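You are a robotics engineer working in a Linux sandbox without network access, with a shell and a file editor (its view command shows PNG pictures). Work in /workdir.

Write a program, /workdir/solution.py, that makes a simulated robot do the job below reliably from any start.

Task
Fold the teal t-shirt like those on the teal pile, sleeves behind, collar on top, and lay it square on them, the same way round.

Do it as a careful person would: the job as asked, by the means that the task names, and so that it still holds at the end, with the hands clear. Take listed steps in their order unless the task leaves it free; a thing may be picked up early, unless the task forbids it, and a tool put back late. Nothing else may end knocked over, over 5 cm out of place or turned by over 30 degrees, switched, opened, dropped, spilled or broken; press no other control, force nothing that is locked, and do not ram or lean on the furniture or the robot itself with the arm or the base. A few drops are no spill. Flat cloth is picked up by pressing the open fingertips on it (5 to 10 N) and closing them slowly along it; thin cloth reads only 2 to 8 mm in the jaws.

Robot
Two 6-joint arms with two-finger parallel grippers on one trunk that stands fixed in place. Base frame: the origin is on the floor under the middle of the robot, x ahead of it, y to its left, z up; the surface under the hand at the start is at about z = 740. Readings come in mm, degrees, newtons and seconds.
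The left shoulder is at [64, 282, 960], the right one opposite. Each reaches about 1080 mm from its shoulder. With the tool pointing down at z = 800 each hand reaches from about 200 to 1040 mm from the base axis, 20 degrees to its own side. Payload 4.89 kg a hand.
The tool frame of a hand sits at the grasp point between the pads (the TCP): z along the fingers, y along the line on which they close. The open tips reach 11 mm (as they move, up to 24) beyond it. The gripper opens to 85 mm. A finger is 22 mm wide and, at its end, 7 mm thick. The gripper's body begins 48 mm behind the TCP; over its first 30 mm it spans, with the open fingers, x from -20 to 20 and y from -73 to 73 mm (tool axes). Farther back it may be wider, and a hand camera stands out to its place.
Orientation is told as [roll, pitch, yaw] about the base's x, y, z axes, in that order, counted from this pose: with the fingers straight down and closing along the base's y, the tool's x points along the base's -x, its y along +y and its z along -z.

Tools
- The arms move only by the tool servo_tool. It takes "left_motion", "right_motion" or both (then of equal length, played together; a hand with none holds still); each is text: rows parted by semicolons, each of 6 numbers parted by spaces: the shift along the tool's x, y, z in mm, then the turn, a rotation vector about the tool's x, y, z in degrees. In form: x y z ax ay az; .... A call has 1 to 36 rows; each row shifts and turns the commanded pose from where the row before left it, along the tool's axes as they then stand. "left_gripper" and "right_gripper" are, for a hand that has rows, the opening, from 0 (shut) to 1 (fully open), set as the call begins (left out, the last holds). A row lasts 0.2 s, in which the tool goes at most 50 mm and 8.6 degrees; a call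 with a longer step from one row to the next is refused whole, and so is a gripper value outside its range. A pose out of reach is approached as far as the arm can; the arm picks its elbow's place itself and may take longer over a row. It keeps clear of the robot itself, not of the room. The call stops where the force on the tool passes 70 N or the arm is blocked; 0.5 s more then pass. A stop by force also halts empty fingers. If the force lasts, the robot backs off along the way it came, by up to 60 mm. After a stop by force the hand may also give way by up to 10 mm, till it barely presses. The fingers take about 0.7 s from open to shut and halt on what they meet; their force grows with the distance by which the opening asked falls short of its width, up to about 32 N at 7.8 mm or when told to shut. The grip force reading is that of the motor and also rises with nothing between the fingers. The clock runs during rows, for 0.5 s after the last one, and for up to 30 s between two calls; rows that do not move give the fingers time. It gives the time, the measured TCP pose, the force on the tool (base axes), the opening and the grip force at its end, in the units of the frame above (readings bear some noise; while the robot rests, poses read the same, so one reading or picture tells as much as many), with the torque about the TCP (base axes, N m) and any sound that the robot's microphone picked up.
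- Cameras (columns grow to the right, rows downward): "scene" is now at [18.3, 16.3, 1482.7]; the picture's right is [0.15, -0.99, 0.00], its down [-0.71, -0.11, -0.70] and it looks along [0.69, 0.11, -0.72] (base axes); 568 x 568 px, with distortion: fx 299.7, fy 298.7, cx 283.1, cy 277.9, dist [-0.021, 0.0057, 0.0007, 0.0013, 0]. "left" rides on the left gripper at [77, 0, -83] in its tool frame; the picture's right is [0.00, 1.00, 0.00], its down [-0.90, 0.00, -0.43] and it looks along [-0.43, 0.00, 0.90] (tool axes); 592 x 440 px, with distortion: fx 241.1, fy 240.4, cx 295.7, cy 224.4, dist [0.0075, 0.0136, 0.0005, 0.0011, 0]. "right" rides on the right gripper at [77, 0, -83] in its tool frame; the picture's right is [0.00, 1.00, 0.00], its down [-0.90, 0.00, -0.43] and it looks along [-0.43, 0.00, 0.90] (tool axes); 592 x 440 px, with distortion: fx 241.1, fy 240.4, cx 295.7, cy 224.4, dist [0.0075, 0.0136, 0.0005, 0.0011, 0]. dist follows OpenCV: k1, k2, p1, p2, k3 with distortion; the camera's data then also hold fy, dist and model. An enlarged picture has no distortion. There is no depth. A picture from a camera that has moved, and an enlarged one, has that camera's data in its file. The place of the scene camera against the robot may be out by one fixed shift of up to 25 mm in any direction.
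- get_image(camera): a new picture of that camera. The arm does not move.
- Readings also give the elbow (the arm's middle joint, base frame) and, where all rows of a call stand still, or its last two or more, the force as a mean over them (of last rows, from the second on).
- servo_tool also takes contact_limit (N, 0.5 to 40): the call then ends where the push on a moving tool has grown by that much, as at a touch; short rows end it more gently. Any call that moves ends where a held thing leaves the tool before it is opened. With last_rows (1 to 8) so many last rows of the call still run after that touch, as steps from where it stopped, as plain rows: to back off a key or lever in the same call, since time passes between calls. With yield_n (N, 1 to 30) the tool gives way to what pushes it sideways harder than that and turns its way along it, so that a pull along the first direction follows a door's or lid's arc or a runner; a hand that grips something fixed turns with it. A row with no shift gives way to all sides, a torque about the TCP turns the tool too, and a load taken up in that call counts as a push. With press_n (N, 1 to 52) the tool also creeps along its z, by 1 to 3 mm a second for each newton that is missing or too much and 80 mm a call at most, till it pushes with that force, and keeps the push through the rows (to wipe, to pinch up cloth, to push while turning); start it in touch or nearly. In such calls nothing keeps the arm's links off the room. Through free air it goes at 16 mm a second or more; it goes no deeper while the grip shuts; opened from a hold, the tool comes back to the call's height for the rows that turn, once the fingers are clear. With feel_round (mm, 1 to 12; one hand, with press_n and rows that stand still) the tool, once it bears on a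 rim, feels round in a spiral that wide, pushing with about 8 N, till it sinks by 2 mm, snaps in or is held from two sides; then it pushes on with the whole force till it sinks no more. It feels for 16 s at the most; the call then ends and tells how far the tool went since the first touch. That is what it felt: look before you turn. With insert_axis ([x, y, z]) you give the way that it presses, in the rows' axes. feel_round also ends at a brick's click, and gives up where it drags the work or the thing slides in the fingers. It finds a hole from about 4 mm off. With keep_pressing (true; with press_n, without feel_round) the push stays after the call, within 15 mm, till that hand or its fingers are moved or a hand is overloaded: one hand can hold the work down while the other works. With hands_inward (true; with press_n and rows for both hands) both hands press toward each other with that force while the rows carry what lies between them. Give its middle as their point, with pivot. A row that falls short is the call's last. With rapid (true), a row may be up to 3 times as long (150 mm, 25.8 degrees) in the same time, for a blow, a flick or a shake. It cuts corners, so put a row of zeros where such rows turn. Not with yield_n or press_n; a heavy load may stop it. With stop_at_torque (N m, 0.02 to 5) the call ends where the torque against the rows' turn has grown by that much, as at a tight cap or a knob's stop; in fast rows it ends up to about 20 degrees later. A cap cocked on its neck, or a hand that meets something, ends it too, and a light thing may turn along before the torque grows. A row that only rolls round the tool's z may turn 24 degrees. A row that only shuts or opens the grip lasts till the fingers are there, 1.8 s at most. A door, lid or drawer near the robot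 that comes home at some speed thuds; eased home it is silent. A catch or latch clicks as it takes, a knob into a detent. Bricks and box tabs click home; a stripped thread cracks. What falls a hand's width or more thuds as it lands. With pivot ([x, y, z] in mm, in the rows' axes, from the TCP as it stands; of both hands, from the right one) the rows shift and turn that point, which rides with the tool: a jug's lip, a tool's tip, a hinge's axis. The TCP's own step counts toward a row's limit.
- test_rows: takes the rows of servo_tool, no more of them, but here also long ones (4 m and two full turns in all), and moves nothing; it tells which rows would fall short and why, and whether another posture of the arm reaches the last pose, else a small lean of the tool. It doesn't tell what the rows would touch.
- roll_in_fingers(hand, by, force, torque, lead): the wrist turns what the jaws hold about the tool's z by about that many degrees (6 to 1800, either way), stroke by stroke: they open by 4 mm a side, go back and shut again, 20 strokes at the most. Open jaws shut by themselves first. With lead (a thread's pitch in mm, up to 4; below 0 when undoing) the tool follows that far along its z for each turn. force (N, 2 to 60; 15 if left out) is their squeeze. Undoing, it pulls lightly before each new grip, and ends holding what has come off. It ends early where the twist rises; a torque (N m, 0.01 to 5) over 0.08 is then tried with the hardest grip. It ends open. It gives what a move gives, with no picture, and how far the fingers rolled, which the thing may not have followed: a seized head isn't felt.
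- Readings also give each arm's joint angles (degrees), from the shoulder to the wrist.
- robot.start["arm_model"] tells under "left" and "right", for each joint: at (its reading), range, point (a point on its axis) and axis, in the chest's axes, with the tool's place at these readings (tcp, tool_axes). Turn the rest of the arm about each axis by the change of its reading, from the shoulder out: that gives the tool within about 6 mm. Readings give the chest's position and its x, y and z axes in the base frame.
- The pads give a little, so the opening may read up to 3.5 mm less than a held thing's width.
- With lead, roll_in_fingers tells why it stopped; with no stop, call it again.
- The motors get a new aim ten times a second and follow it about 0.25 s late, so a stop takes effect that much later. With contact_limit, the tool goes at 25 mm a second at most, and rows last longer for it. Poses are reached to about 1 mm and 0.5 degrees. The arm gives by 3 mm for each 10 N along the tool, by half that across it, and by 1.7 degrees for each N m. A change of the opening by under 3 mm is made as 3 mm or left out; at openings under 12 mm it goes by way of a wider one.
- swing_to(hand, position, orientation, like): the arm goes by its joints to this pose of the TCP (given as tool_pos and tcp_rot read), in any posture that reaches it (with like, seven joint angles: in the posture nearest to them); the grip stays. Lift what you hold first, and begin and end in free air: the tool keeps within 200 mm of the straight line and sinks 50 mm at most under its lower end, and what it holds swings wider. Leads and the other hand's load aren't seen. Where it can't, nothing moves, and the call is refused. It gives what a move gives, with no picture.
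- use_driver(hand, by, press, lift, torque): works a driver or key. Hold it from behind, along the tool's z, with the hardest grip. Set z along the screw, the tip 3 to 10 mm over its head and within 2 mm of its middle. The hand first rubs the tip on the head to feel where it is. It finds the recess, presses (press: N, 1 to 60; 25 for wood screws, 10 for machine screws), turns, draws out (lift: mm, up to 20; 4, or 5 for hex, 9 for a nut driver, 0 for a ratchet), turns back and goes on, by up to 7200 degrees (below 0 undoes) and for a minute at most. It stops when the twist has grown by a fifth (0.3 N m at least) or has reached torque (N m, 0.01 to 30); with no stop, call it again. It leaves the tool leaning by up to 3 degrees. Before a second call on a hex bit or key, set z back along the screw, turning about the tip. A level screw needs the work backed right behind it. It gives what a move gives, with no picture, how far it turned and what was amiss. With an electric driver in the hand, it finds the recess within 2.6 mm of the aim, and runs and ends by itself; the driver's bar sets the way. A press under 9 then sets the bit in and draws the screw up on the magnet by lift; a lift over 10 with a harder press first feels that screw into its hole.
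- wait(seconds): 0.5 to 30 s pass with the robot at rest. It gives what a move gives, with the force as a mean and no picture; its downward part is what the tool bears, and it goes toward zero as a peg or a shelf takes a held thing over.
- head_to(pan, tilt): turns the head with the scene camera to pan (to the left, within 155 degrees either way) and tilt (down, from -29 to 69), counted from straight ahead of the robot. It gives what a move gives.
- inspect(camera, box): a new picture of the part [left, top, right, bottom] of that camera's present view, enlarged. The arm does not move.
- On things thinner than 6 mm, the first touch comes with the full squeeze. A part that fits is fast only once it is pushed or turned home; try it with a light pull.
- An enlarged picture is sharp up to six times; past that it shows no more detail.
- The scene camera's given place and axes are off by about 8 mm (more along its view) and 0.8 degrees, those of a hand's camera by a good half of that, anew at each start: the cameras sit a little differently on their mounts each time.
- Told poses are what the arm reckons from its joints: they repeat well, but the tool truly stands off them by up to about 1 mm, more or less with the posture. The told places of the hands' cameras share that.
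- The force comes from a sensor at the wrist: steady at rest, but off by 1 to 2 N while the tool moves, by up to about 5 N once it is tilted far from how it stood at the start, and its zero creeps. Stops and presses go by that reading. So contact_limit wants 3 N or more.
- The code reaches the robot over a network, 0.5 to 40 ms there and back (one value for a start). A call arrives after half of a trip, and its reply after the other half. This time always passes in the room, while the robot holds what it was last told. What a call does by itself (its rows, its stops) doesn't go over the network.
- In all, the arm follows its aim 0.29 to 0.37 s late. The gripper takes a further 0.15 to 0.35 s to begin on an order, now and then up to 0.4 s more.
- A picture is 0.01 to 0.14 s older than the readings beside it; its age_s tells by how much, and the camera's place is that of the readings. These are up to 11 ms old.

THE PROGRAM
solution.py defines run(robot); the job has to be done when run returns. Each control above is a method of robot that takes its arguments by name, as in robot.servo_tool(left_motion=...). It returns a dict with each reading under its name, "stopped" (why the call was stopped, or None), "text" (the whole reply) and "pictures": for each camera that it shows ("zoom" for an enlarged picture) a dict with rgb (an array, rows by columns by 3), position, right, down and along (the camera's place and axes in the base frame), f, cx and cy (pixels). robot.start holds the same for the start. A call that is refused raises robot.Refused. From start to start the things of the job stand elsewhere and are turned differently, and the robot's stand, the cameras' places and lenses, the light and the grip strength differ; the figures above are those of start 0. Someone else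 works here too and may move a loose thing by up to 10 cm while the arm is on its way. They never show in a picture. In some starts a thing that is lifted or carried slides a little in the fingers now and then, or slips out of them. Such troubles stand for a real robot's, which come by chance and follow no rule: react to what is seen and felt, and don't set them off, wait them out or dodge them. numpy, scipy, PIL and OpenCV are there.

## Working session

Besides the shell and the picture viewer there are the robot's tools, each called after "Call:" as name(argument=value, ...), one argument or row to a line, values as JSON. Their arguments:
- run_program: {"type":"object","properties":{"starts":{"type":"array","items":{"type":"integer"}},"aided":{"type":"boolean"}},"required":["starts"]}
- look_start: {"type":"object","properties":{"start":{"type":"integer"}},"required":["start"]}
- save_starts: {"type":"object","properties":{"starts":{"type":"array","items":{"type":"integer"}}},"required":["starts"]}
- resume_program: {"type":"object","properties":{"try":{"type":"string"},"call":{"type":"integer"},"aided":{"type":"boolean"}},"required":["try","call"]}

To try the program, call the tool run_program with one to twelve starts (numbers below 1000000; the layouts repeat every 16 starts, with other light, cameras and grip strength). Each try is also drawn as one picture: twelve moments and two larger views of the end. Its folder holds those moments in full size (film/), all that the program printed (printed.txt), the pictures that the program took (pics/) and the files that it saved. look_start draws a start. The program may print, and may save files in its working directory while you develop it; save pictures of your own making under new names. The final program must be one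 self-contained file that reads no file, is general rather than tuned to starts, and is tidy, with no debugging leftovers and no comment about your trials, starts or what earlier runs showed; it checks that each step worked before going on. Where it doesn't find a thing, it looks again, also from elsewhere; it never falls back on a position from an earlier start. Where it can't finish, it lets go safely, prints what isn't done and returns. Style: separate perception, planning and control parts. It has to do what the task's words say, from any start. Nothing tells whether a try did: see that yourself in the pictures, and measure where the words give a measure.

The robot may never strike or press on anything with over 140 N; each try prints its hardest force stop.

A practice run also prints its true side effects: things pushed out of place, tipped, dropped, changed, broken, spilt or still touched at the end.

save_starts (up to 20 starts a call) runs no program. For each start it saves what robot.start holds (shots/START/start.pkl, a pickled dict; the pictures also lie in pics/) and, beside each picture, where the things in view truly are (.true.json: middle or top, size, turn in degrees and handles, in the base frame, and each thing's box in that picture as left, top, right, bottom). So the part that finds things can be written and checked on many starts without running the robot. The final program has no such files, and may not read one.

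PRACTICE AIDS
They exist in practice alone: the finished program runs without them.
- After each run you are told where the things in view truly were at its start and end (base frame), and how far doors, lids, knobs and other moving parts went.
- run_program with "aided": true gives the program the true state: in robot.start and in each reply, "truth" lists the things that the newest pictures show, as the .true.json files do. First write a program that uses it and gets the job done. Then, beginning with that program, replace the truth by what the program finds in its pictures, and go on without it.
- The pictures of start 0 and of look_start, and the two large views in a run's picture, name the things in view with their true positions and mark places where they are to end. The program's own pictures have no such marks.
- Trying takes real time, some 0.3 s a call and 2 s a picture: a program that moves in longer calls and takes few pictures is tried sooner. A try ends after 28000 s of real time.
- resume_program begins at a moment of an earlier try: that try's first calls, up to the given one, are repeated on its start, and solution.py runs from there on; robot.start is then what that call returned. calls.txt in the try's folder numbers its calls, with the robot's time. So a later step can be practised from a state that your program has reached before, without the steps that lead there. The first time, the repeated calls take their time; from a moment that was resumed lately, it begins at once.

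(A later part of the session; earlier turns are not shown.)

```bash
cd /workdir; cat src/f_control.py src/g_job.py
```

```text
# ----------------------------------------------------------------------------------------
# Control
# ----------------------------------------------------------------------------------------

MOST_ROWS = 36


def rows_between(poses):
    """The text of the rows that lead through these poses, one after the other."""
    rows = []
    for a, b in zip(poses, poses[1:]):
        back = axes_of(a).T
        turn = Rotation.from_matrix(back @ axes_of(b)).as_rotvec(degrees=True)
        rows.append(" ".join(f"{v:.2f}" for v in (*(back @ (b[:3] - a[:3])), *turn)))
    return ";".join(rows)


def row_poses(starts, path):
    """Each hand's pose at the start and after every row, and whether a row needs the rapid mode."""
    poses = {hand: [pose] for hand, pose in starts.items()}
    rapid = False
    for step, targets in path:
        changes = {hand: targets.get(hand, way[-1]) - way[-1] for hand, way in poses.items()}
        shift = max(np.linalg.norm(c[:3]) for c in changes.values())
        turn = max(np.linalg.norm(c[3:]) for c in changes.values())
        count = max(1, int(np.ceil(max(shift / step, turn / (8.2 * max(1.0, step / 50))))))
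        rapid |= shift / count > 49.5 or turn / count > 8.3
        for hand, way in poses.items():
            way.extend(way[-1] + changes[hand] * np.arange(1, count + 1)[:, None] / count)
    return poses, bool(rapid)


class Body:
    """The robot's arms, fingers and head."""

    def __init__(self, robot):
        self.robot = robot
        self.readings = robot.start
        chest = np.array(robot.start["chest position"])
        self.arms = {hand: Arm(hand, robot.start["arm_model"][hand], chest) for hand in HANDS}
        self.eye = np.array(robot.start["pictures"]["scene"]["position"])
        self.mending = None

    def pose(self, hand):
        position = np.array(self.readings[f"{hand}_tool_pos"])
        turn = Rotation.from_euler("xyz", self.readings[f"{hand}_tcp_rot"], degrees=True)
        return pose_of(position, turn.as_matrix() @ FINGERS_DOWN, self.arms[hand].azimuth(position))

    def force(self, hand):
        return np.array(self.readings.get(f"{hand}_mean force", self.readings[f"{hand}_contact_force"]))

    def opening(self, hand):
        return self.readings[f"{hand}_gripper_width"]

    def follow(self, path, openings=None, hands=(), **options):
        """Run a path. Unless a touch is awaited, it has to arrive."""
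        openings = openings or {}
        hands = [h for h in HANDS if h in hands or h in openings or any(h in leg[1] for leg in path)]
        poses, rapid = row_poses({hand: self.pose(hand) for hand in hands}, path)
        if rapid:
            options["rapid"] = True
        grips = {f"{hand}_gripper": width / FULL_OPENING for hand, width in openings.items()}
        for first in range(0, len(poses[hands[0]]) - 1, MOST_ROWS):
            motions = {f"{h}_motion": rows_between(poses[h][first:first + MOST_ROWS + 1]) for h in hands}
            try:
                self.readings = self.robot.servo_tool(**motions, **grips, **options)
            except self.robot.Refused as refusal:
                raise Trouble(f"a move was refused: {refusal}") from refusal
            if self.readings["stopped"]:
                if "contact_limit" in options:
                    return
                raise Trouble(self.readings["stopped"])
            grips = {}
        if "press_n" not in options:
            for hand in hands:
                if np.linalg.norm(self.pose(hand)[:3] - poses[hand][-1][:3]) > 25:
                    raise Trouble(f"the {hand} hand fell short")

    def holding(self):
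        return {hand: self.pose(hand) for hand in HANDS if 0.8 < self.opening(hand) < 20}

    def carry(self, path):
        """Run a path with cloth in every hand that it moves, and check that it is still there."""
        self.follow(path)
        if not {hand for _, poses in path for hand in poses} <= set(self.holding()):
            raise Trouble("the cloth slipped out of the fingers")

    def withdraw(self, safe_z):
        """Raise both hands straight up and take them out of the camera's way."""
        up = {h: raised(self.pose(h), max(0.0, safe_z - self.pose(h)[2])) for h in HANDS}
        self.follow([(CARRY, up), (FAST, LOOKOUT)])

    def hover(self, poses, height, opening):
        """Bring these hands over their poses, and the other one out of their way."""
        above = {hand: raised(pose, height) for hand, pose in poses.items()}
        self.follow([(FAST, {**ASIDE, **above})], dict.fromkeys(poses, opening))

    def touch(self, hand):
        """Lower the shut fingers gently till they meet something, and tell its height."""
        self.follow([(2.0, {hand: raised(self.pose(hand), -70)})], contact_limit=4)
        if not self.readings["stopped"]:
            raise Trouble("the fingers met nothing")
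        return tip_of(self.pose(hand))[2]

    def pinch(self, poses):
        """From above these poses, press the open fingertips on the cloth and shut them."""
        free = {hand: self.force(hand)[2] for hand in poses}
        self.follow([(LAY, {h: raised(pose, 16) for h, pose in poses.items()}), (8.0, poses)])
        for hand in poses:
            if not 4 < self.force(hand)[2] - free[hand] < 13:
                self.follow([STILL], hands=[hand], press_n=7)
        self.follow([STILL], dict.fromkeys(poses, 0.0))
        if any(self.opening(hand) > 12 for hand in poses):
            self.follow([STILL], dict.fromkeys(poses, 0.0))
        if not set(poses) <= set(self.holding()):
            raise Trouble("the fingers caught no cloth")

    def stretch(self):
        """Move the hands apart till the cloth between them is just taut."""
        poses = self.holding()
        hold, station = hold_of(poses)
        step = np.array([*heading(station[3]), 0, 0, 0, 0])
        room = min(150.0, (800 - hold.span) / 2)
        if room > 5:
            self.follow([(SLOW, {h: pose + SIDE[h] * room * step for h, pose in poses.items()})], contact_limit=3.5)
        if len(self.holding()) < 2:
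            raise Trouble("the cloth slipped out of the fingers")

    def let_go(self):
        self.follow([STILL], dict.fromkeys(HANDS, PINCH_OPENING))

    def look_at(self, point):
        d = np.asarray(point) - self.eye
        tilt = np.degrees(np.arctan2(-d[2], np.hypot(d[0], d[1])))
        aim = np.array([bearing(d), np.clip(tilt, -25, 65)])
        if np.abs(aim - self.readings["head pan, tilt"]).max() > 2:
            self.readings = self.robot.head_to(pan=float(aim[0]), tilt=float(aim[1]))

    def picture(self):
        return Camera(self.robot.get_image(camera="scene")["pictures"]["scene"], self.mending)

    def close_up(self, wide, points, border):
        """An enlarged picture of the part of the wide one that holds these points."""
        box = wide.box_round(points, border)
        return Camera(self.robot.inspect(camera="scene", box=box)["pictures"]["zoom"], self.mending)


# ----------------------------------------------------------------------------------------
# The job
# ----------------------------------------------------------------------------------------

MOST_STEPS = 30
ROOM_LOW, ROOM_HIGH = (100, -1100), (1350, 1200)


class Job:
    """Look, take the step that the shirt's state calls for, and look again."""

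    def __init__(self, robot):
        self.body = Body(robot)
        self.bench = None
        self.pile_home = None
        self.flaps = []
        self.moves = []

    # Getting to know the place

    def survey(self):
        body = self.body
        body.follow([(FAST, LOOKOUT)], dict.fromkeys(HANDS, 0.0))
        view, patches = self.search(NOMINAL_TABLE_Z, lambda view: blobs(view.cloth(), 30000))
        seed = view.grid[patches[0]].mean(0)
        z = self.calibrate(view, find_table(view, seed))
        self.bench = bench = Bench(body.arms, *find_table(view, seed), z, pile_top=z + 40)
        self.find_pile()
        hand = min(HANDS, key=lambda h: np.linalg.norm(bench.pile.centre - body.arms[h].base))
        pose = body.arms[hand].pose_at([*bench.pile.centre, bench.pile_top + 35], 0, z)
        if pose is not None:
            body.hover({hand: pose}, 100, 0.0)
            body.follow([(LAY, {hand: pose}), STILL])
            bench.pile_top = body.touch(hand)
            self.withdraw()
        self.find_pile()
        body.look_at([*bench.middle(), z])
        view = PlaneView.level(body.picture(), ROOM_LOW, ROOM_HIGH, z)
        bench.low, bench.high = find_table(view, bench.middle())

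    def search(self, z, finder):
        """Turn the head over the table till the finder finds something in a view."""
        for pan in (0, -30, 30, -55, 55):
            self.body.look_at([*(self.body.eye[:2] + 740 * heading(pan)), z])
            view = PlaneView.level(self.body.picture(), ROOM_LOW, ROOM_HIGH, z)
            found = finder(view)
            if found:
                return view, found
        raise Trouble("the shirts aren't to be seen")

    def calibrate(self, view, table):
        """Mend the scene camera's place by watching the fingertips, and feel the table's height."""
        body, sightings, z = self.body, [], None
        for poses in plan_sightings(body.arms, view, table, NOMINAL_TABLE_Z):
            if len(sightings) >= 6 or not poses:
                break
            try:
                body.hover(poses, 180, 0.0)
                body.follow([(CARRY, poses), STILL])
                body.look_at(np.mean([pose[:3] for pose in poses.values()], axis=0))
                wide = body.picture()
                for hand in poses:
                    camera = body.close_up(wide, tip_of(body.pose(hand))[None], 45)
                    found = find_fingertip(camera, body.pose(hand))
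                    sightings += [(camera.picture, *found)] if found else []
                if z is None:
                    hand = next(iter(poses))
                    body.follow([(LAY, {hand: tip_pose(tip_of(poses[hand]) - [0, 0, 20], poses[hand][3], (0, 0), 0, 0)}), STILL])
                    z = body.touch(hand)
            except Trouble:
                pass
            body.follow([(FAST, {h: raised(body.pose(h), max(0.0, 1000 - body.pose(h)[2])) for h in HANDS})])
        body.follow([(FAST, LOOKOUT)])
        body.mending = fit_mending(sightings)
        return NOMINAL_TABLE_Z if z is None else z

    def close_view(self, wide, places, z):
        low, high = places.min(0) - 60, places.max(0) + 60
        box = np.array([low, high, [low[0], high[1]], [high[0], low[1]]])
        camera = self.body.close_up(wide, at_height(hull_of(places), z), 14)
        return PlaneView.level(camera, box.min(0) - 150, box.max(0) + 150, z)

    def find_pile(self):
        """Look for the pile, first where it was last."""
        bench = self.bench

        def best_round(wide, places, least_fit):
            found = []
            for place in places:
                view = self.close_view(wide, place + 270 * heading(np.arange(0, 360, 30)), bench.pile_top)
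                found += [(fit, pile) for pile, fit in find_piles(view, bench.z + 2, bench.pile_top)
                          if fit > least_fit and np.linalg.norm(pile.centre - place) < 150]
            return max(found, key=lambda pair: pair[0])[1] if found else None

        def finder(view):
            return best_round(view.camera, [view.grid[spot].mean(0) for _, spot in print_spots(view)], 0.62)

        pile = None
        if bench.pile:
            self.body.look_at([*bench.pile.centre, bench.z])
            pile = best_round(self.body.picture(), [bench.pile.centre], 0.4)
        bench.pile = pile or self.search(bench.pile_top, finder)[1]

    def see_shirt(self):
        bench = self.bench

        def finder(view):
            pile = view.inside(box_shadow(view.camera, bench.pile, bench.z, bench.pile_top, view_z, 14))
            return Patch.largest(view, pile | (bench.on_table(view.grid) < -150))

        view_z = bench.z + LAYER
        self.body.look_at([*bench.middle(), bench.z])
        view = PlaneView.level(self.body.picture(), bench.low - 160, bench.high + 60, view_z)
        patch = finder(view) or self.search(view_z, finder)[1]
        if (grown(patch.mask, 10) & ~patch.view.seen).any():
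            self.body.look_at([*patch.centre, bench.z])
            patch = finder(PlaneView.level(self.body.picture(), bench.low - 160, bench.high + 60, view_z)) or patch
        return finder(self.close_view(patch.view.camera, patch.outline, view_z)) or patch

    # Moves

    def withdraw(self):
        self.body.withdraw(self.bench.z + 190)

    def take(self, poses):
        self.body.hover(poses, 110, PINCH_OPENING)
        self.body.pinch(poses)

    def lay(self, path):
        self.body.carry(path)
        self.body.let_go()
        self.withdraw()

    def hang_and_lay(self):
        """Let the held cloth hang out, and lay it down where the next step can get at it."""
        body, bench = self.body, self.bench
        path = plan_showing(bench, *hold_of(body.holding()))
        if path is None:
            raise Trouble("no way to lift the shirt")
        body.carry(path + [STILL] * 2)
        if len(body.holding()) == 2:
            body.stretch()
        hold, station = hold_of(body.holding())
        hold.span = max(hold.span - 16, 0.0)
        corners = np.vstack([at_height(bench.pile.corners(15), z) for z in (bench.z, bench.pile_top)])
        hanging = hanging_patch(body.picture(), station[:3], station[3], corners)
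        path = hanging and plan_spreading_lay(bench, hold, station, hanging, bench.pile.width / 2)
        if not path:
            raise Trouble("no way to lay the shirt down")
        self.lay(path)

    def spread(self, patch, fit):
        """One step toward a shirt that lies flat and face up."""
        bench, poses, move = self.bench, None, None
        if fit.share > 0.45 and patch.area > 180000:
            for move, grasps in sorted(spreading_grasps(fit).items(), key=lambda item: self.moves[-4:].count(item[0])):
                poses = plan_pair(bench, *grasps, bench.z + LAYER, 90)
                if poses:
                    break
        stuck = self.moves[-3:] == ["apex"] * 3 or self.moves[-1:] in ([], ["trouble"]) and patch.area < 150000
        if poses is None and not stuck:
            move = "ends" if self.moves[-1:] == ["one corner"] else "apex"
            poses = plan_two_corners(bench, patch, move == "ends")
        if poses is None:
            move = "one corner"
            poses = plan_one_corner(bench, patch, bench.z + 2 * LAYER, self.moves[-4:].count("trouble"))
        if poses is None:
            raise Trouble("no part of the shirt is within reach")
        self.moves.append(move)
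        self.take(poses)
        self.hang_and_lay()

    def fold_first_side(self, fit):
        """Fold one side under, if the shirt lies clear at both ends of its fold line. Tells whether it did."""
        bench, plans = self.bench, []
        half, goal = bench.pile.width / 2, plan_pile_goal(bench)
        for side in (1, -1):
            if max(fit.misfit_near(end, 50) for end in fold_line_ends(side * half)) < 11:
                poses = plan_pair(bench, *fold_grasps(fit, side * half, side * half), bench.z + LAYER, 45)
                plan = poses and plan_first_fold(bench, poses, fit, side, goal)
                plans += [(*plan, side, poses)] if plan else []
        if not plans:
            return False
        _, path, side, poses = min(plans, key=lambda plan: plan[0])
        self.moves.append("first side")
        self.take(poses)
        self.lay(path)
        self.flaps = [side]
        return True

    def fold_second_side(self, fit):
        bench, side = self.bench, -self.flaps[0]
        half = bench.pile.width / 2
        lines = []
        for xs in (np.arange(-200, -60, 25), np.arange(-560, -420, 25)):
            beyond = np.median(-fit.patch.gap(fit.place([[x, -side * half] for x in xs])))
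            wider = np.linalg.norm(fit.place([0, 1]) - fit.place([0, 0]))
            lines.append(side * (-half + (bench.pile.width + 2 - beyond) / wider))
        poses = plan_pair(bench, *fold_grasps(fit, *lines), bench.z + LAYER, 45)
        path = poses and plan_tuck(bench, poses, heading(fit.angle - 90 * side), CUFF[1] - half)
        if not path:
            return False
        self.moves.append("second side")
        self.take(poses)
        self.lay(path)
        self.flaps.append(side)
        return True

    def slide_pile(self, goal, lean):
        """Push the pile to a place, looking after each push."""
        for _ in range(4):
            plan = np.linalg.norm(goal - self.bench.pile.centre) > 22 and plan_push(self.bench, goal, lean)
            if not plan:
                return
            hand, path = plan
            self.body.hover(path[0][1], 0, FULL_OPENING)
            self.body.follow(path[1:])
            self.bench.pile.centre = self.bench.pile.centre + (path[3][1][hand] - path[1][1][hand])[:2]
            self.withdraw()
            self.find_pile()

    def stack(self, fit):
        bench = self.bench
        self.find_pile()
        if self.pile_home is None:
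            self.pile_home = bench.pile.centre.copy()
        self.slide_pile(plan_pile_goal(bench).centre, 0)
        poses = plan_pinches(bench, cross_grasps(fit, bench.pile.length + 4), bench.z + 2 * LAYER, 30, bench.pile.angle + 90)
        path = poses and plan_stacking(bench, poses, heading(fit.angle))
        if not path:
            return False
        self.moves.append("stack")
        self.take(poses)
        self.lay(path)
        self.flaps.append(0)
        return True

    def step(self):
        """Look at the shirt and do what comes next. Tells whether the job is done."""
        patch = self.see_shirt()
        half = self.bench.pile.width / 2
        if self.flaps:
            fit = ShirtFit(patch, [side * half if side in self.flaps else side * np.inf for side in (-1, 1)])
            fold = self.fold_second_side if len(self.flaps) == 1 else self.stack
            if fit.face_up and fit.share > 0.6 and fold(fit):
                return len(self.flaps) == 3
            self.flaps = []
        fit = ShirtFit(patch)
        if not (fit.face_up and fit.share > 0.55 and self.fold_first_side(fit)):
            self.spread(patch, fit)
        return False

    def recover(self):
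        """Put down whatever is still held and clear the view."""
        body, bench = self.body, self.bench
        self.moves.append("trouble")
        held = body.holding()
        if held and max(pose[2] for pose in held.values()) > bench.z + 120:
            hand = min(held, key=lambda h: np.linalg.norm(bench.middle() - body.arms[h].base))
            other = HANDS[1 - HANDS.index(hand)]
            body.follow([STILL], {other: PINCH_OPENING})
            body.follow([(CARRY, {other: raised(body.pose(other), max(0.0, bench.z + 190 - body.pose(other)[2]))}),
                         (FAST, {other: ASIDE[other]})])
            self.hang_and_lay()
            self.moves.append("one corner")
        else:
            body.let_go()
            self.withdraw()

    def run(self):
        self.survey()
        for _ in range(MOST_STEPS):
            try:
                if self.step():
                    self.slide_pile(self.pile_home, 20)
                    return
            except Trouble:
                self.recover()


def run(robot):
    Job(robot).run()
```

```bash
cd /workdir; cat dev/mock.py dev/trail.py dev/view.py dev/trymock.py dev/mocksol.py dev/build.py dev/rec.py; cat /tmp/p.py
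```

```text
"""crude offline robot: perfect kinematics, one-sheet PBD cloth without self collision, flat-shaded pictures"""
import pickle,json,numpy as np,cv2,time
from scipy.spatial.transform import Rotation
LAY={0:(280,700,-340),1:(245,770,-270),2:(435,600,-420),3:(385,490,-420),4:(405,530,-350),5:(490,510,-380),6:(405,590,-280),7:(385,690,-330),8:(445,660,-400),9:(195,890,0),10:(200,1030,120),11:(410,620,-380),12:(275,620,-360),13:(450,470,-420),14:(240,850,-190),15:(295,690,-240)}
class Refused(Exception): pass
class Cloth:
    def __init__(s,S,h=24.):
        out=np.vstack([S.HALF_SHIRT,S.HALF_SHIRT[:0:-1]*[1,-1]]).astype('f4')
        from scipy.spatial import Delaunay
        b=[]
        for a,c in zip(out,np.roll(out,-1,0)):
            n=max(1,int(round(np.linalg.norm(c-a)/h))); b+=[a+(c-a)*i/n for i in range(n)]
        g=[(x,y+(i%2)*h/2) for i,x in enumerate(np.arange(-700,0,h*.87)) for y in np.arange(-400,400,h)]
        g=[p for p in g if cv2.pointPolygonTest(out,(float(p[0]),float(p[1])),True)>h*.55]
        s.rest=np.vstack([b,g]).astype(float); T=Delaunay(s.rest).simplices
        T=np.array([t for t in T if cv2.pointPolygonTest(out,tuple(float(v) for v in s.rest[t].mean(0)),True)>1]); s.T=T
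        E={}
        for t in T:
            for i in range(3): E.setdefault(tuple(sorted((t[i],t[(i+1)%3]))),[]).append(t[(i+2)%3])
        s.E=np.array(list(E)); s.B=np.array([v for v in E.values() if len(v)==2])
        import scipy.sparse as sp, scipy.sparse.linalg as sl
        s.n=n=len(s.rest); s.all=np.vstack([s.E,s.B]); m=len(s.all)
        s.D=sp.csr_matrix((np.r_[np.ones(m),-np.ones(m)],(np.r_[np.arange(m),np.arange(m)],np.r_[s.all[:,0],s.all[:,1]])),shape=(m,n))
        s.w=np.r_[np.full(len(s.E),40.),np.full(len(s.B),0.5)]; s.L=np.linalg.norm(s.D@s.rest,axis=1)
        s.A=(sp.eye(n)+s.D.T@sp.diags(s.w)@s.D).tocsc(); s.Dw=(s.D.T@sp.diags(s.w)).tocsr(); s.key=None
        c=s.rest[T].mean(1); s.orange=(np.abs(c[:,0]+174)<25)&(np.abs(c[:,1])<50); s.white=(np.abs(c[:,0]+250)<13)&(np.abs(c[:,1])<45)
        s.up=np.sign(np.cross(np.c_[s.rest[T[:,1]]-s.rest[T[:,0]],np.zeros(len(T))],np.c_[s.rest[T[:,2]]-s.rest[T[:,0]],np.zeros(len(T))])[:,2])
    def step(s,pins,ground,dt=0.02):
        import scipy.sparse as sp, scipy.sparse.linalg as sl
        key=tuple(sorted(pins))
        if key!=s.key:
            d=np.zeros(s.n); d[list(key)]=500; s.pd=d; s.lu=sl.splu((s.A+sp.diags(d)).tocsc()); s.key=key
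        tgt=np.zeros((s.n,3))
        for i,p in pins.items(): tgt[i]=p*500
        y=s.x+s.v*dt*0.93+[0,0,-9810*dt*dt]; x=y.copy(); lam=np.zeros((s.n,3)); g=ground(s.x)
        for it in range(9):
            d=s.D@x; d*=(s.L/np.maximum(np.linalg.norm(d,axis=1),1e-6))[:,None]
            x=s.lu.solve(y+lam+s.Dw@d+tgt)
            lam[:,2]=np.maximum(lam[:,2]+g-x[:,2],0)
            t=lam[:,:2]-(x-s.x)[:,:2]; nt=np.linalg.norm(t,axis=1); lam[:,:2]=t*np.minimum(1,0.7*lam[:,2]/np.maximum(nt,1e-9))[:,None]
        x[:,2]=np.maximum(x[:,2],g); s.v=(x-s.x)/dt; s.x=x
class Mock:
    Refused=Refused
    def __init__(s,S,no,flat=None):
        s.S=S; st=pickle.load(open(f'/workdir/shots/{no}/start.pkl','rb')); s.start=st; s.r=dict(st); s.r['pictures']={}
        tr=json.load(open(f'/workdir/shots/{no}/pics/000_scene.true.json'))['things']
        if not any(t['name'].startswith('folded') for t in tr):
            import glob
            for f in glob.glob(f'/workdir/shots/{no%16}/pics/*.true.json')+glob.glob(f'/workdir/shots/{no%16+16}/pics/*.true.json'): tr+=json.load(open(f))['things']
        P=[t for t in tr if t['name'].startswith('folded')]; near,left,pl=LAY[no%16]
        s.pile=S.Rect(np.array(P[0]['centre'][:2],float),P[0]['yaw']+90,358,276) if P else S.Rect(np.array([near+335.,pl-160]),0,358,276)
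        s.pile.angle=S.wrap(s.pile.angle,180); s.home=s.pile.centre.copy()
        s.low=np.array([near,left-1500.]); s.high=np.array([near+750.,left])
        s.eye=np.array(st['pictures']['scene']['position']); s.head=list(st['head pan, tilt']); s.clock=0.
        ch=np.array(st['chest position']); s.arms={h:S.Arm(h,st['arm_model'][h],ch) for h in S.HANDS}
        s.p={h:np.array(st[h+'_tool_pos'],float) for h in S.HANDS}
        s.ax={h:Rotation.from_euler('xyz',st[h+'_tcp_rot'],degrees=True).as_matrix()@S.FINGERS_DOWN for h in S.HANDS}
        s.w={h:85. for h in S.HANDS}; s.held={h:{} for h in S.HANDS}; s.yaw={h:0. for h in S.HANDS}
        s.c=c=Cloth(S); heap=np.array([t for t in tr if t['name']=='teal t-shirt'][0]['centre'][:2]); rng=np.random.default_rng(no)
        if flat is not None: c.x=S.at_height(S.turned(c.rest-S.SHIRT_MIDDLE,flat[2])+flat[:2],742)
        else:
            q=S.turned(c.rest-S.SHIRT_MIDDLE,rng.uniform(0,360))
            for k in range(3):
                n=S.heading(rng.uniform(0,360)); d=q@n-np.percentile(q@n,62); q=q-2*np.maximum(d,0)[:,None]*n
            c.x=S.at_height(q-q.mean(0)+heap,745)+rng.normal(0,.5,(c.n,3))
        c.v=np.zeros_like(c.x); s.awake=True; s.film=[]; s.tick(0.4); s.warn=[]
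    def ground(s,x):
        g=np.where(np.minimum(x[:,:2]-s.low,s.high-x[:,:2]).min(1)>0,742.,0.)
        g=np.where((s.pile.depth(x[:,:2])>0)&(x[:,2]>765),778.,g)
        return np.where(x[:,2]<g-25,0,g)
    def tip(s,h): return s.p[h]+s.S.tip_reach(s.w[h])*s.ax[h][:,2]
    def tick(s,t):
        for _ in range(int(round(t/0.02))):
            pins={i:s.tip(h)+s.ax[h]@o for h in s.held for i,o in s.held[h].items()}
            if pins or s.awake:
                s.c.step(pins,s.ground); s.awake=bool(pins) or np.abs(s.c.v).max()>30
            s.clock+=0.02
    def reply(s,stopped=None,force=None,**k):
        r=dict(s.r,stopped=stopped,clock=round(s.clock,1),**k); r['head pan, tilt']=list(s.head)
        for h in s.p:
            r[h+'_tool_pos']=s.p[h].tolist(); r[h+'_tcp_rot']=Rotation.from_matrix(s.ax[h]@s.S.FINGERS_DOWN).as_euler('xyz',degrees=True).tolist()
            r[h+'_gripper_width']=4. if s.held[h] else s.w[h]; r[h+'_contact_force']=[0,0,(force or {}).get(h,0)]
        return r
    def surface(s,p): return 776 if s.pile.depth(p[:2])>0 else 740
    def servo_tool(s,rapid=False,contact_limit=None,press_n=None,**k):
        S=s.S; rows={h:np.array([[float(v) for v in r.split()] for r in k[h+'_motion'].split(';')]) for h in S.HANDS if h+'_motion' in k}
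        assert len({len(r) for r in rows.values()})==1 and all(len(r)<=36 for r in rows.values())
        for h,r in rows.items():
            m=3 if rapid else 1
            if np.linalg.norm(r[:,:3],axis=1).max()>50*m or np.linalg.norm(r[:,3:],axis=1).max()>8.6*m: raise Refused('row too long')
            if rapid and press_n: raise Refused('rapid press')
        for h in S.HANDS:
            if h+'_gripper' in k:
                assert h in rows; w=k[h+'_gripper']*85
                if w<1 and s.w[h]>1:
                    s.w[h]=0; t=s.tip(h); d=np.linalg.norm(s.c.x-t,axis=1); s.tick(0.8)
                    s.held[h]={i:s.ax[h].T@(s.c.x[i]-t)*0.6 for i in np.flatnonzero(d<21)}
                elif w>=1: s.awake|=bool(s.held[h]); s.held[h]={}
                s.w[h]=w
        for j in range(len(next(iter(rows.values())))):
            p0={h:(s.p[h].copy(),s.ax[h].copy()) for h in rows}
            for f in np.arange(1,11)/10:
                for h,r in rows.items():
                    s.p[h]=p0[h][0]+p0[h][1]@r[j,:3]*f; s.ax[h]=p0[h][1]@Rotation.from_rotvec(r[j,3:]*f,degrees=True).as_matrix()
                    t=s.tip(h)
                    if contact_limit and t[2]<=s.surface(t): return s.reply('touch')
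                    if s.w[h]>60 and t[2]<760:
                        for e in (-1,1):
                            q=t[:2]+e*46*s.ax[h][:2,1]; d=s.pile.depth(q)+11
                            if d>0:
                                v=S.unit((p0[h][1]@r[j,:3])[:2])
                                for _ in range(40):
                                    if s.pile.depth(q)+11>0: s.pile.centre=s.pile.centre+v; s.c.x[s.c.x[:,2]>770,:2]+=v
                    elif t[2]<s.surface(t)-6: s.warn.append(f'{h} rams {t.round()}'); return s.reply('force')
                if contact_limit and all(s.held.values()):
                    a,b=(list(s.held[h]) for h in S.HANDS)
                    if np.linalg.norm(s.tip('left')-s.tip('right'))>np.linalg.norm(s.c.rest[a][:,None]-s.c.rest[b],axis=2).min()+18: return s.reply('taut')
                s.tick(0.02)
            for h in rows:
                pose=S.pose_of(s.p[h],s.ax[h],s.yaw[h]); s.yaw[h]=pose[3]
                if not s.arms[h].reaches(pose,0): s.warn.append(f't={s.clock:.0f} {h} out of reach {pose.round()}')
            L,R=(s.p[h] for h in S.HANDS)
            if np.linalg.norm(L-R)<150: s.warn.append(f't={s.clock:.0f} hands close')
            if (s.awake or min(L[2],R[2])<800) and j%3==2: s.snap()
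        s.tick(0.5)
        return s.reply(force={h:7 for h in rows if s.tip(h)[2]<s.surface(s.tip(h))+12})
    def snap(s):
        pic=s.cam([0,45],np.array([-200,0,1700.]),420); im=s.render(pic,True); cv2.putText(im,'%.0f'%s.clock,(5,40),0,1.4,(255,255,0),3); s.film.append(cv2.resize(im[130:480,:,::-1],None,fx=.45,fy=.45,interpolation=cv2.INTER_AREA)); cv2.putText(s.film[-1],'%.0f'%s.clock,(3,14),0,.5,(0,255,255),1)
    def head_to(s,pan,tilt): s.head=[pan,tilt]; s.tick(1); return s.reply()
    def cam(s,head,eye,f=300):
        p,t=np.radians(head); al=np.array([np.cos(p)*np.cos(t),np.sin(p)*np.cos(t),-np.sin(t)]); r=np.array([np.sin(p),-np.cos(p),0])
        return dict(position=eye,right=r,down=np.cross(al,r),along=al,f=f,cx=283.5,cy=283.5,rgb=np.zeros((568,568,3),'u1'))
    def render(s,pic,hands=False):
        S=s.S; cam=S.Camera(pic); im=np.full((568,568,3),120,'u1')
        def fill(pts,col):
            p=(np.asarray(pts,float)-cam.position)@cam.axes; uv=cam.middle+cam.focal*p[:,:2]/np.maximum(p[:,2:],30)
            cv2.fillPoly(im,[np.round(uv*8).astype('i4')],col,cv2.LINE_8,3)
        fill(S.at_height([s.low,[s.low[0],s.high[1]],s.high,[s.high[0],s.low[1]]],740),(200,200,200))
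        C=s.pile.corners()
        for i in range(4): fill([[*C[i],740],[*C[i-1],740],[*C[i-1],776],[*C[i],776]],(25,70,72))
        fill(S.at_height(C,776),(30,90,92))
        fill(S.at_height(S.Rect(s.pile.place([4,0]),s.pile.angle,40,80).corners(),776),(200,140,50)); fill(S.at_height(S.Rect(s.pile.place([-60,0]),s.pile.angle,12,80).corners(),776),(180,185,185))
        c=s.c; X=c.x[c.T]; n=np.cross(X[:,1]-X[:,0],X[:,2]-X[:,0])*c.up[:,None]; n/=np.linalg.norm(n,axis=1,keepdims=True)+1e-9
        front=(n*(cam.position-X.mean(1))).sum(1)>0
        for i in np.argsort(X[:,:,2].mean(1)+12*front):
            col=(200,140,50) if front[i] and c.orange[i] else (180,185,185) if front[i] and c.white[i] else np.array((34,100,102) if front[i] else (28,85,87))*(0.75+.25*abs(n[i,2]))
            fill(X[i],tuple(float(v) for v in col))
        if hands:
            for h,col in zip(S.HANDS,((255,0,0),(0,0,255))):
                t=s.tip(h); uv=cam.project(np.array([t,t-200*s.ax[h][:,2]])).astype(int); cv2.line(im,tuple(uv[0]),tuple(uv[1]),col,4)
        return im
    def get_image(s,camera):
        pic=s.cam(s.head,s.eye); pic['rgb']=s.render(pic); return {'stopped':None,'pictures':{'scene':pic}}
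    def inspect(s,camera,box):
        pic=s.cam(s.head,s.eye); l,t,r,b=box; assert r>l and b>t; k=568/max(r-l,b-t)
        pic.update(f=300*k,cx=(283.5-l+.5)*k-.5,cy=(283.5-t+.5)*k-.5); pic['rgb']=s.render(pic)[:int((b-t)*k),:int((r-l)*k)]
        return {'stopped':None,'pictures':{'zoom':pic}}
    def result(s):
        q=s.pile.local(s.c.x[:,:2]); neck=q[np.argmin(np.linalg.norm(s.c.rest-[-15,0],axis=1))]
        return 'x %.0f..%.0f y %.0f..%.0f neck %s pile moved %.0f'%(q[:,0].min(),q[:,0].max(),q[:,1].min(),q[:,1].max(),neck.round(),np.linalg.norm(s.pile.centre-s.home))

import sys as _sys; _sys.path.insert(0,'/workdir/dev')
import rec as _rec, traceback as _tb, time as _time
LIMIT=3000
def variant(no): pass
def run(robot):
    R=_rec.Rec(robot,LIMIT); no=_rec.startno(); variant(no); job=Job(R); body=job.body
    def wrap_(obj,name,after=None,before=None):
        f=getattr(obj,name)
        def g(*a,**k):
            if before: before(*a,**k)
            r=f(*a,**k)
            if after: after(r,*a,**k)
            return r
        setattr(obj,name,g)
    def snap(tag):
        pts=np.array([tip_of(body.pose(h)) for h in HANDS if body.opening(h)<50 and (body.opening(h)>0.8)] or [[600,0,740]])
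        pts=np.vstack([pts,np.c_[pts[:,:2],np.full(len(pts),740.)]])
        cam=body.close_up(body.picture(),pts,95); R.note('snap',what=tag+' '+(job.moves or [''])[-1],picture=cam.picture,n=R.n)
    def seen(patch):
        R.note('seen',picture=patch.view.camera.picture,low=patch.view.low,shape=patch.mask.shape,mask=np.packbits(patch.mask),mending=body.mending,
               bench={k:(v.__dict__ if k=='pile' else v) for k,v in job.bench.__dict__.items() if k!='arms'},n=R.n,moves=list(job.moves),truth=R.truth)
    wrap_(job,'see_shirt',lambda r,*a,**k:seen(r))
    wrap_(job,'find_pile',lambda r,*a,**k:_rec.log('PILE',np.round(job.bench.pile.centre),np.round([job.bench.pile.angle,job.bench.pile.length,job.bench.pile.width,job.bench.pile_top,job.bench.z],1)))
    wrap_(job,'take',before=lambda poses,*a,**k:(_rec.log('MOVE',job.moves[-1]),R.note('take',poses=poses,move=job.moves[-1])))
    wrap_(job,'recover',before=lambda *a,**k:_rec.log('TROUBLE',_sys.exc_info()[1]))
    wrap_(body,'let_go',before=lambda *a,**k:snap('down') if body.holding() else None)
    wrap_(body,'stretch',lambda r,*a,**k:snap('taut'))
    carry=body.carry
    def carry_split(path,*a,**k):
        cut=[i for i,leg in enumerate(path) if not leg[1]]
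        if cut and cut[-1]<len(path)-1 and job.moves[-1] in ('first side','second side','stack','cross'):
            carry(path[:cut[0]],*a,**k); snap('hang'); rest=path[cut[-1]+1:]
            if job.moves[-1]=='stack': carry(rest[:len(rest)//2],*a,**k); snap('half'); rest=rest[len(rest)//2:]
            carry(rest,*a,**k)
        else: carry(path,*a,**k)
    body.carry=carry_split
    init=ShirtFit.__init__
    def init2(s,patch,*a,**k):
        t=_time.process_time(); init(s,patch,*a,**k); _rec.log('FIT share %.2f up %d area %d %s cpu %.1f'%(s.share,s.face_up,patch.area/1000,np.round(s.params,2).tolist(),_time.process_time()-t)); R.note('fit',outline=s.place(s.points),share=s.share,up=s.face_up,params=s.params)
    ShirtFit.__init__=init2
    def final():
        p=job.bench.pile; body.look_at([*p.centre,760]); cam=body.close_up(body.picture(),at_height(p.corners(70),780),5); R.note('final',picture=cam.picture,pile=p.__dict__,mending=body.mending,truth=R.truth)
        for back in (0,60,120):
            pose=body.arms['right'].pose_at([*(p.centre-[back,0]),1080],0,740)
            if pose is not None:
                body.follow([(FAST,{'right':pose}),STILL],{'right':85}); R.note('final',picture=R.get_image(camera='right')['pictures']['right'],pile=p.__dict__,mending=None,truth=R.truth); body.follow([(FAST,LOOKOUT)]); break
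    wrap_(job,'stack',lambda r,*a,**k:final() if r else None)
    try: job.run()
    except _rec.TimeUp: _rec.log('TIME UP')
    except Exception: _rec.log(_tb.format_exc())
    _rec.log('MOVES',job.moves)
# view.py run_dir out [kinds] [first:last] : sheet of what the program saw and did
import sys; sys.path.insert(0,'/workdir/dev')
import rec,load,numpy as np,cv2
S=load.load()
def frames(d,kinds=('seen','snap','final'),size=300,gain=1.25):
    R=rec.read(d); out=[]; last=None; n=0
    for name,k,r in R:
        if name=='note:seen':
            b=k['bench']; cam=S.Camera(k['picture'],k['mending']); m=np.unpackbits(k['mask'])[:np.prod(k['shape'])].reshape(k['shape'])
            c=k['low']+2*np.array([(a.min()+a.max())/2 for a in np.nonzero(m)]); v=S.PlaneView.level(cam,c-470,c+470,b['z']+3); im=load.show(v,gain)
            o=cv2.findContours(m,cv2.RETR_EXTERNAL,cv2.CHAIN_APPROX_NONE)[0][0][:,0,::-1]*2+k['low']
            load.poly(im,v,[b['low'],[b['low'][0],b['high'][1]],b['high'],[b['high'][0],b['low'][1]]],(255,128,0))
            last=[im,v,'#%d'%k['n'],False]
            if 'seen' in kinds: out.append(last)
        elif name=='note:fit' and last and not last[3]:
            load.poly(last[0],last[1],k['outline'],(0,255,255) if k['up'] else (255,0,255)); last[2]+=' %.2f'%k['share']
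        elif name=='note:take' and last:
            for h,p in k['poses'].items():
                t=S.tip_of(p)[:2]; a=S.axes_of(p)[:2,1]*20; load.poly(last[0],last[1],[t-a,t+a],(0,0,255) if h=='left' else (0,160,255),th=4)
            last[2]+=' '+k['move']; last[3]=True
        elif name[5:] in ('snap','final') and name[5:] in kinds:
            out.append([np.clip(k['picture']['rgb'][...,::-1]*gain,0,255).astype('u1'),None,'#%s %s'%(k.get('n',''),k.get('what','final'))])
    ims=[]
    for o in out:
        f=size/max(o[0].shape[:2]); im=cv2.resize(o[0],None,fx=f,fy=f,interpolation=cv2.INTER_AREA)
        cv2.rectangle(im,(0,0),(8*len(o[2]),14),(0,0,0),-1); cv2.putText(im,o[2],(2,11),0,0.42,(255,255,255),1); ims.append(im)
    return ims
if __name__=='__main__':
    a=sys.argv; kinds=a[2].split(',') if len(a)>2 else ('seen','snap','final'); size=int(a[4]) if len(a)>4 else 260; ims=[]
    for d in a[1].split(','):
        f=frames('/workdir/runs/'+d,kinds,size); ims+=eval('f[%s]'%a[3]) if len(a)>3 else f
    cv2.imwrite('/tmp/o.png',load.tile(ims,1820//size)); print(len(ims))
import sys,time,traceback; sys.path.insert(0,'/workdir/dev')
import numpy as np,cv2,load,mock
S=load.load()
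for no in map(int,sys.argv[2:]):
    flat=None
    if sys.argv[1]!='heap':
        near,left,pl=mock.LAY[no%16]; flat=np.array([near+330,min(left-380,pl+480),float(sys.argv[1])])
    M=mock.Mock(S,no,flat); job=S.Job(M); t=time.time(); S.MOST_STEPS=10
    rec=job.recover
    def recover(*a):
        print('   trouble',job.moves[-1:],sys.exc_info()[1])
        if job.moves[-1:]==['stack']: raise KeyboardInterrupt
        rec(*a)
    job.recover=recover
    try: job.run()
    except KeyboardInterrupt: pass
    except Exception: traceback.print_exc()
    print(no,job.moves,'clock %.0f real %.0f'%(M.clock,time.time()-t),M.result(),M.warn[:3],len(M.warn),flush=True)
    M.snap(); F=M.film; F=[F[i] for i in np.unique(np.linspace(0,len(F)-1,48).astype(int))]
    cv2.imwrite(f'/tmp/mock{no}.png',load.tile(F,6))
import sys,os; sys.path.insert(0,'/workdir/dev')
import load,mock
S=load.load(open('/workdir/solution.py').read()); no=int(sys.argv[1]); d=f'/tmp/m_start{no}'; os.system(f'rm -rf {d}; mkdir {d}'); os.chdir(d)
M=mock.Mock(S,no); S.run(M); print(M.result(),M.warn[:3]); os.system("grep -v '^#' log.txt | cut -c1-170")
import sys; sys.path.insert(0,'/workdir/dev')
from load import source
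t=source().rstrip('\n')+'\n'
if len(sys.argv)>1: t+='\n'+open(sys.argv[1]).read()
open('/workdir/solution.py','w').write(t); compile(t,'s','exec'); print(len(t.splitlines()),'lines')
"""recording proxy for development runs"""
import os,time,pickle,builtins,traceback,numpy as np
def startno():
    try: return int(os.getcwd().split('start')[-1].split('_')[0])
    except ValueError: return int(os.environ.get('START',0))
def log(*a):
    with open('log.txt','a') as f: builtins.print(*a,file=f)
class TimeUp(BaseException): pass
class Rec:
    def __init__(s,robot,limit=1e9):
        s._r=robot; s.start=robot.start; s.Refused=robot.Refused; s.t0=time.time(); s.n=0; s.limit=limit
        s.truth=robot.start.get('truth'); s.f=open('rec.pkl','wb'); pickle.dump(('start',{},dict(robot.start)),s.f); s.clock=robot.start.get('clock')
    def note(s,tag,**k): pickle.dump(('note:'+tag,k,None),s.f); s.f.flush()
    def __getattr__(s,name):
        def call(**k):
            if time.time()-s.t0>s.limit: raise TimeUp()
            t=time.time()
            try: r=getattr(s._r,name)(**k)
            except s.Refused as e:
                log('REFUSED',name,e); pickle.dump((name,k,{'refused':str(e)}),s.f); raise
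            s.n+=1; pickle.dump((name,k,dict(r)),s.f); s.f.flush()
            if r.get('truth'): s.truth=r['truth']
            s.clock=r.get('clock',s.clock)
            m='#%d %s %.0f/%.0f t=%s'%(s.n,name[:5],time.time()-t,time.time()-s.t0,r.get('clock',''))
            if name=='servo_tool':
                m+=' '+','.join(o for o in k if not o.startswith(('left','right','rapid')))
                for h in('left','right'):
                    if h+'_motion' in k: m+=' |%s%s%s F%s w%.1f g%.0f'%(h[0].upper(),np.round(r[h+'_tool_pos']).astype(int).tolist(),np.round(r[h+'_tcp_rot']).astype(int).tolist(),np.round(r.get(h+'_mean force',r[h+'_contact_force']),1).tolist(),r[h+'_gripper_width'],r[h+'_finger_force'])
                m=m.replace(', ',',')
            if r.get('stopped'): m+=' STOP '+r['stopped'][:90]
            log(m); return r
        return call
def read(d):
    out=[]
    with open(d+'/rec.pkl','rb') as f:
        while 1:
            try: out.append(pickle.load(f))
            except (EOFError,pickle.UnpicklingError): return out
import sys,time,glob; sys.path.insert(0,'dev')
import rec,load,pickle,numpy as np,cv2,json,mock
S=load.load(); np.set_printoptions(precision=0,suppress=True); ims=[]
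for d in sorted(glob.glob('runs/008_start*')):
    R=rec.read(d); no=int(d[-2:]); W=[r['pictures']['scene'] for n,k,r in R if n=='get_image']
    v=S.PlaneView.level(S.Camera(W[0]),S.ROOM_LOW,S.ROOM_HIGH,780); out=[]
    for p in S.likely_piles(v):
        f=S.find_pile(v,p,742,780); out.append(f and (f[0].centre,round(f[0].angle),round(f[1],2)))
    k=[k for n,k,r in R if n=='note:seen']
    print(no,out,k and (k[0]['bench']['low'],k[0]['bench']['high'],k[0]['bench']['pile']['centre'],round(k[0]['bench']['pile']['angle'])),mock.LAY[no%16][:2])
    # posture check against readings
    st=R[0][2]; arms={h:S.Arm(h,st['arm_model'][h],np.array(st['chest position'])) for h in S.HANDS}; err=[]; ev=[]; ok=[]
    class B(S.Body):
        def __init__(s): s.arms=arms
    b=B()
    for n,k,r in R:
        if n=='servo_tool' and 'refused' not in r:
            b.readings=r; P={h:arms[h].posture(b.pose(h)) for h in S.HANDS}
            err+=[S.norm(P[h][1][5]-r[h+'_elbow']) for h in S.HANDS]
            c=(S.norm(P['left'][1][:,None]-P['right'][1])-S.Arm.RADII-S.Arm.RADII[:,None]).min()
            (ev if 'meet the other' in r['text'] and not r['stopped'] else ok).append(c)
    print('     elbow err %.0f'%max(err),'meet at',np.unique(np.round(ev,-1)),'ok min',np.sort(ok)[:3])
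```

```bash
cd /workdir; sed -i "s/if n=='get_image'\]/if n=='get_image' and k['camera']=='scene']/" /tmp/p.py; cat dev/load.py; time python3 /tmp/p.py 2>&1 | cut -c1-330
```

```text
import glob,types,sys,pickle,numpy as np,cv2
def source(): return ''.join(open(f).read() for f in sorted(glob.glob('/workdir/src/*.py')))
def load(text=None):
    m=types.ModuleType('S'); sys.modules['S']=m; text=text or source()
    import linecache; linecache.cache['<S>']=(len(text),None,text.splitlines(True),'<S>')
    exec(compile(text,'<S>','exec'),m.__dict__); return m
def show(view,gain=1.0): return np.ascontiguousarray(np.clip(view.colour*gain*view.seen[...,None],0,255).astype('u1')[::-1,::-1,::-1])
def pix(view,pts):
    c=(np.asarray(pts,float)-view.low)/2.0; H,W=view.seen.shape
    return np.stack([W-1-c[...,1],H-1-c[...,0]],-1)
def poly(im,view,pts,col,closed=True,th=1): cv2.polylines(im,[np.round(pix(view,pts)*4).astype('i4')],closed,col,th,cv2.LINE_AA,2)
def dot(im,view,p,col,r=4): cv2.circle(im,tuple(int(v) for v in pix(view,p)),r,col,-1)
def tile(ims,cols,size=None):
    if size: ims=[cv2.resize(i,None,fx=size/i.shape[1],fy=size/i.shape[1],interpolation=cv2.INTER_AREA) for i in ims]
    H=max(i.shape[0] for i in ims); W=max(i.shape[1] for i in ims)
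    S=np.zeros((H*((len(ims)+cols-1)//cols),W*cols,3),np.uint8)
    for i,im in enumerate(ims): S[i//cols*H:i//cols*H+im.shape[0],i%cols*W:i%cols*W+im.shape[1]]=im
    return S
16 [(array([ 601., -516.]), 2, np.float64(0.96)), None] (array([ 292., -702.]), array([1032.,  678.]), array([ 562., -485.]), 2) (280, 700)
     elbow err 8 meet at [20.] ok min [ 8.  8. 22.]
17 [(array([ 587., -435.]), -12, np.float64(0.98)), None] (array([ 240., -656.]), array([974., 724.]), array([ 571., -434.]), -11) (245, 770)
     elbow err 8 meet at [20.] ok min [15. 45. 69.]
18 [(array([ 737., -613.]), -106, np.float64(0.95)), None] [] (435, 600)
     elbow err 8 meet at [] ok min [253. 254. 255.]
19 [(array([ 718., -576.]), -3, np.float64(0.97)), None] (array([  390., -1012.]), array([1126.,  474.]), array([ 704., -568.]), -3) (385, 490)
     elbow err 8 meet at [10. 20. 30.] ok min [12. 13. 14.]
21 [(array([ 823., -557.]), -91, np.float64(0.95)), None] [] (490, 510)
     elbow err 8 meet at [] ok min [151. 153. 153.]
23 [(array([ 735., -481.]), -3, np.float64(0.98)), None] (array([ 392., -810.]), array([1124.,  674.]), array([ 717., -485.]), -3) (385, 690)
     elbow err 8 meet at [20. 50.] ok min [17. 37. 52.]
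25 [(array([ 462., -171.]), 5, np.float64(0.98)), None] (array([ 194., -464.]), array([924., 874.]), array([ 475., -149.]), 5) (195, 890)
     elbow err 8 meet at [-20.  30.] ok min [-19. -17.  33.]
26 [(array([439., -25.]), -8, np.float64(0.98)), None] (array([ 194., -476.]), array([928., 976.]), array([424., -33.]), -8) (200, 1030)
     elbow err 8 meet at [ 0. 40.] ok min [ 4. 40. 46.]
28 [(array([ 569., -537.]), -17, np.float64(0.99)), None] (array([ 292., -778.]), array([1024.,  624.]), array([ 572., -539.]), -17) (275, 620)
     elbow err 8 meet at [20. 30.] ok min [25. 32. 47.]
29 [(array([ 689., -577.]), -3, np.float64(0.99)), None] (array([  442., -1014.]), array([1178.,  476.]), array([ 688., -565.]), -3) (450, 470)
     elbow err 8 meet at [-0. 20. 30.] ok min [-4. 17. 27.]
30 [(array([ 469., -336.]), 5, np.float64(0.98)), None] (array([ 240., -660.]), array([974., 824.]), array([ 468., -335.]), 5) (240, 850)
     elbow err 8 meet at [20.] ok min [12. 21. 23.]
31 [(array([ 627., -420.]), 18, np.float64(0.97)), None] (array([ 290., -608.]), array([1020.,  676.]), array([ 611., -419.]), 19) (295, 690)
     elbow err 8 meet at [20. 30.] ok min [19. 27. 86.]
real	0m8.294s
user	0m6.999s
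sys	0m1.348s
```

```bash
cd /workdir; ls runs; python3 dev/view.py 008_start000016 seen,snap,final -13: 360 2>&1 | tail -3 || ls runs
```

```text
002_start0
003_start0
004_start0
004_start6
005_start0
005_start1
005_start11
005_start12
005_start15
005_start2
005_start3
005_start4
005_start5
005_start6
005_start7
005_start8
007_start0
007_start1
007_start10
007_start13
007_start14
007_start15
007_start2
007_start3
007_start4
007_start5
007_start7
007_start9
008_start16
008_start17
008_start18
008_start19
008_start21
008_start23
008_start25
008_start26
008_start28
008_start29
008_start30
008_start31
    with open(d+'/rec.pkl','rb') as f:
         ~~~~^^^^^^^^^^^^^^^^^^^
FileNotFoundError: [Errno 2] No such file or directory: '/workdir/runs/008_start000016/rec.pkl'
```

```bash
cd /workdir; python3 dev/view.py 008_start16 seen,snap,final -15: 360 2>&1 | tail -3; grep -v '^#' runs/008_start16/log.txt | cut -c1-150
```

```text
15
PILE [ 560. -484.] [  1.9 359.5 276.9 778.8 738.8]
PILE [ 562. -485.] [  1.8 360.3 278.8 778.  738.8]
FIT share 0.19 up 0 area 54 [590.03, 171.12, 132.51, -0.09, -0.09, -0.05] cpu 0.1
MOVE one corner
FIT share 0.34 up 0 area 116 [643.63, 216.19, 352.46, -0.09, -0.09, -0.06] cpu 0.1
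MOVE ends
FIT share 0.34 up 0 area 153 [174.73, -72.34, 255.42, -0.09, -0.09, -0.01] cpu 0.1
FIT share 0.53 up 0 area 222 [779.31, 80.06, 219.01, -0.06, -0.07, 0.03] cpu 0.1
MOVE shoulders
FIT share 0.60 up 0 area 224 [283.32, -1.21, 182.19, -0.09, -0.08, 0.01] cpu 0.1
TROUBLE the left hand fell short
FIT share 0.25 up 0 area 97 [513.21, 261.0, 75.5, -0.05, -0.09, -0.07] cpu 0.1
MOVE ends
FIT share 0.46 up 0 area 119 [22.46, 8.75, 133.72, 0.04, -0.09, 0.03] cpu 0.2
FIT share 0.47 up 0 area 199 [686.06, 67.43, 6.41, -0.01, -0.09, -0.0] cpu 0.2
MOVE hem
FIT share 0.59 up 0 area 215 [386.63, 5.1, 0.88, -0.08, -0.09, 0.04] cpu 0.2
FIT share 0.81 up 0 area 294 [592.94, 77.83, 137.03, 0.04, -0.03, 0.02] cpu 0.2
MOVE hem
FIT share 0.65 up 0 area 248 [410.18, -5.84, -0.47, -0.01, -0.05, 0.02] cpu 0.2
FIT share 0.83 up 0 area 313 [555.36, 59.37, 143.61, 0.06, -0.02, 0.01] cpu 0.2
MOVE right side
FIT share 0.57 up 0 area 242 [244.75, 37.42, 91.87, -0.0, -0.09, -0.03] cpu 0.2
FIT share 0.84 up 1 area 309 [546.52, 54.87, 84.81, 0.08, -0.0, -0.0] cpu 0.2
MOVE first side
FIT share 0.79 up 1 area 272 [675.28, 144.92, 49.94, 0.09, 0.02, -0.02] cpu 0.2
MOVE second side
FIT share 0.69 up 1 area 176 [721.1, 183.65, 47.93, -0.08, -0.04, 0.03] cpu 0.2
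PILE [ 562. -485.] [  1.8 359.6 279.  778.  738.8]
PILE [ 547. -444.] [  2.8 360.2 273.9 778.  738.8]
MOVE stack
TIME UP
MOVES ['one corner', 'ends', 'shoulders', 'trouble', 'one corner', 'ends', 'hem', 'hem', 'right side', 'first side', 'second side', 'stack']
```

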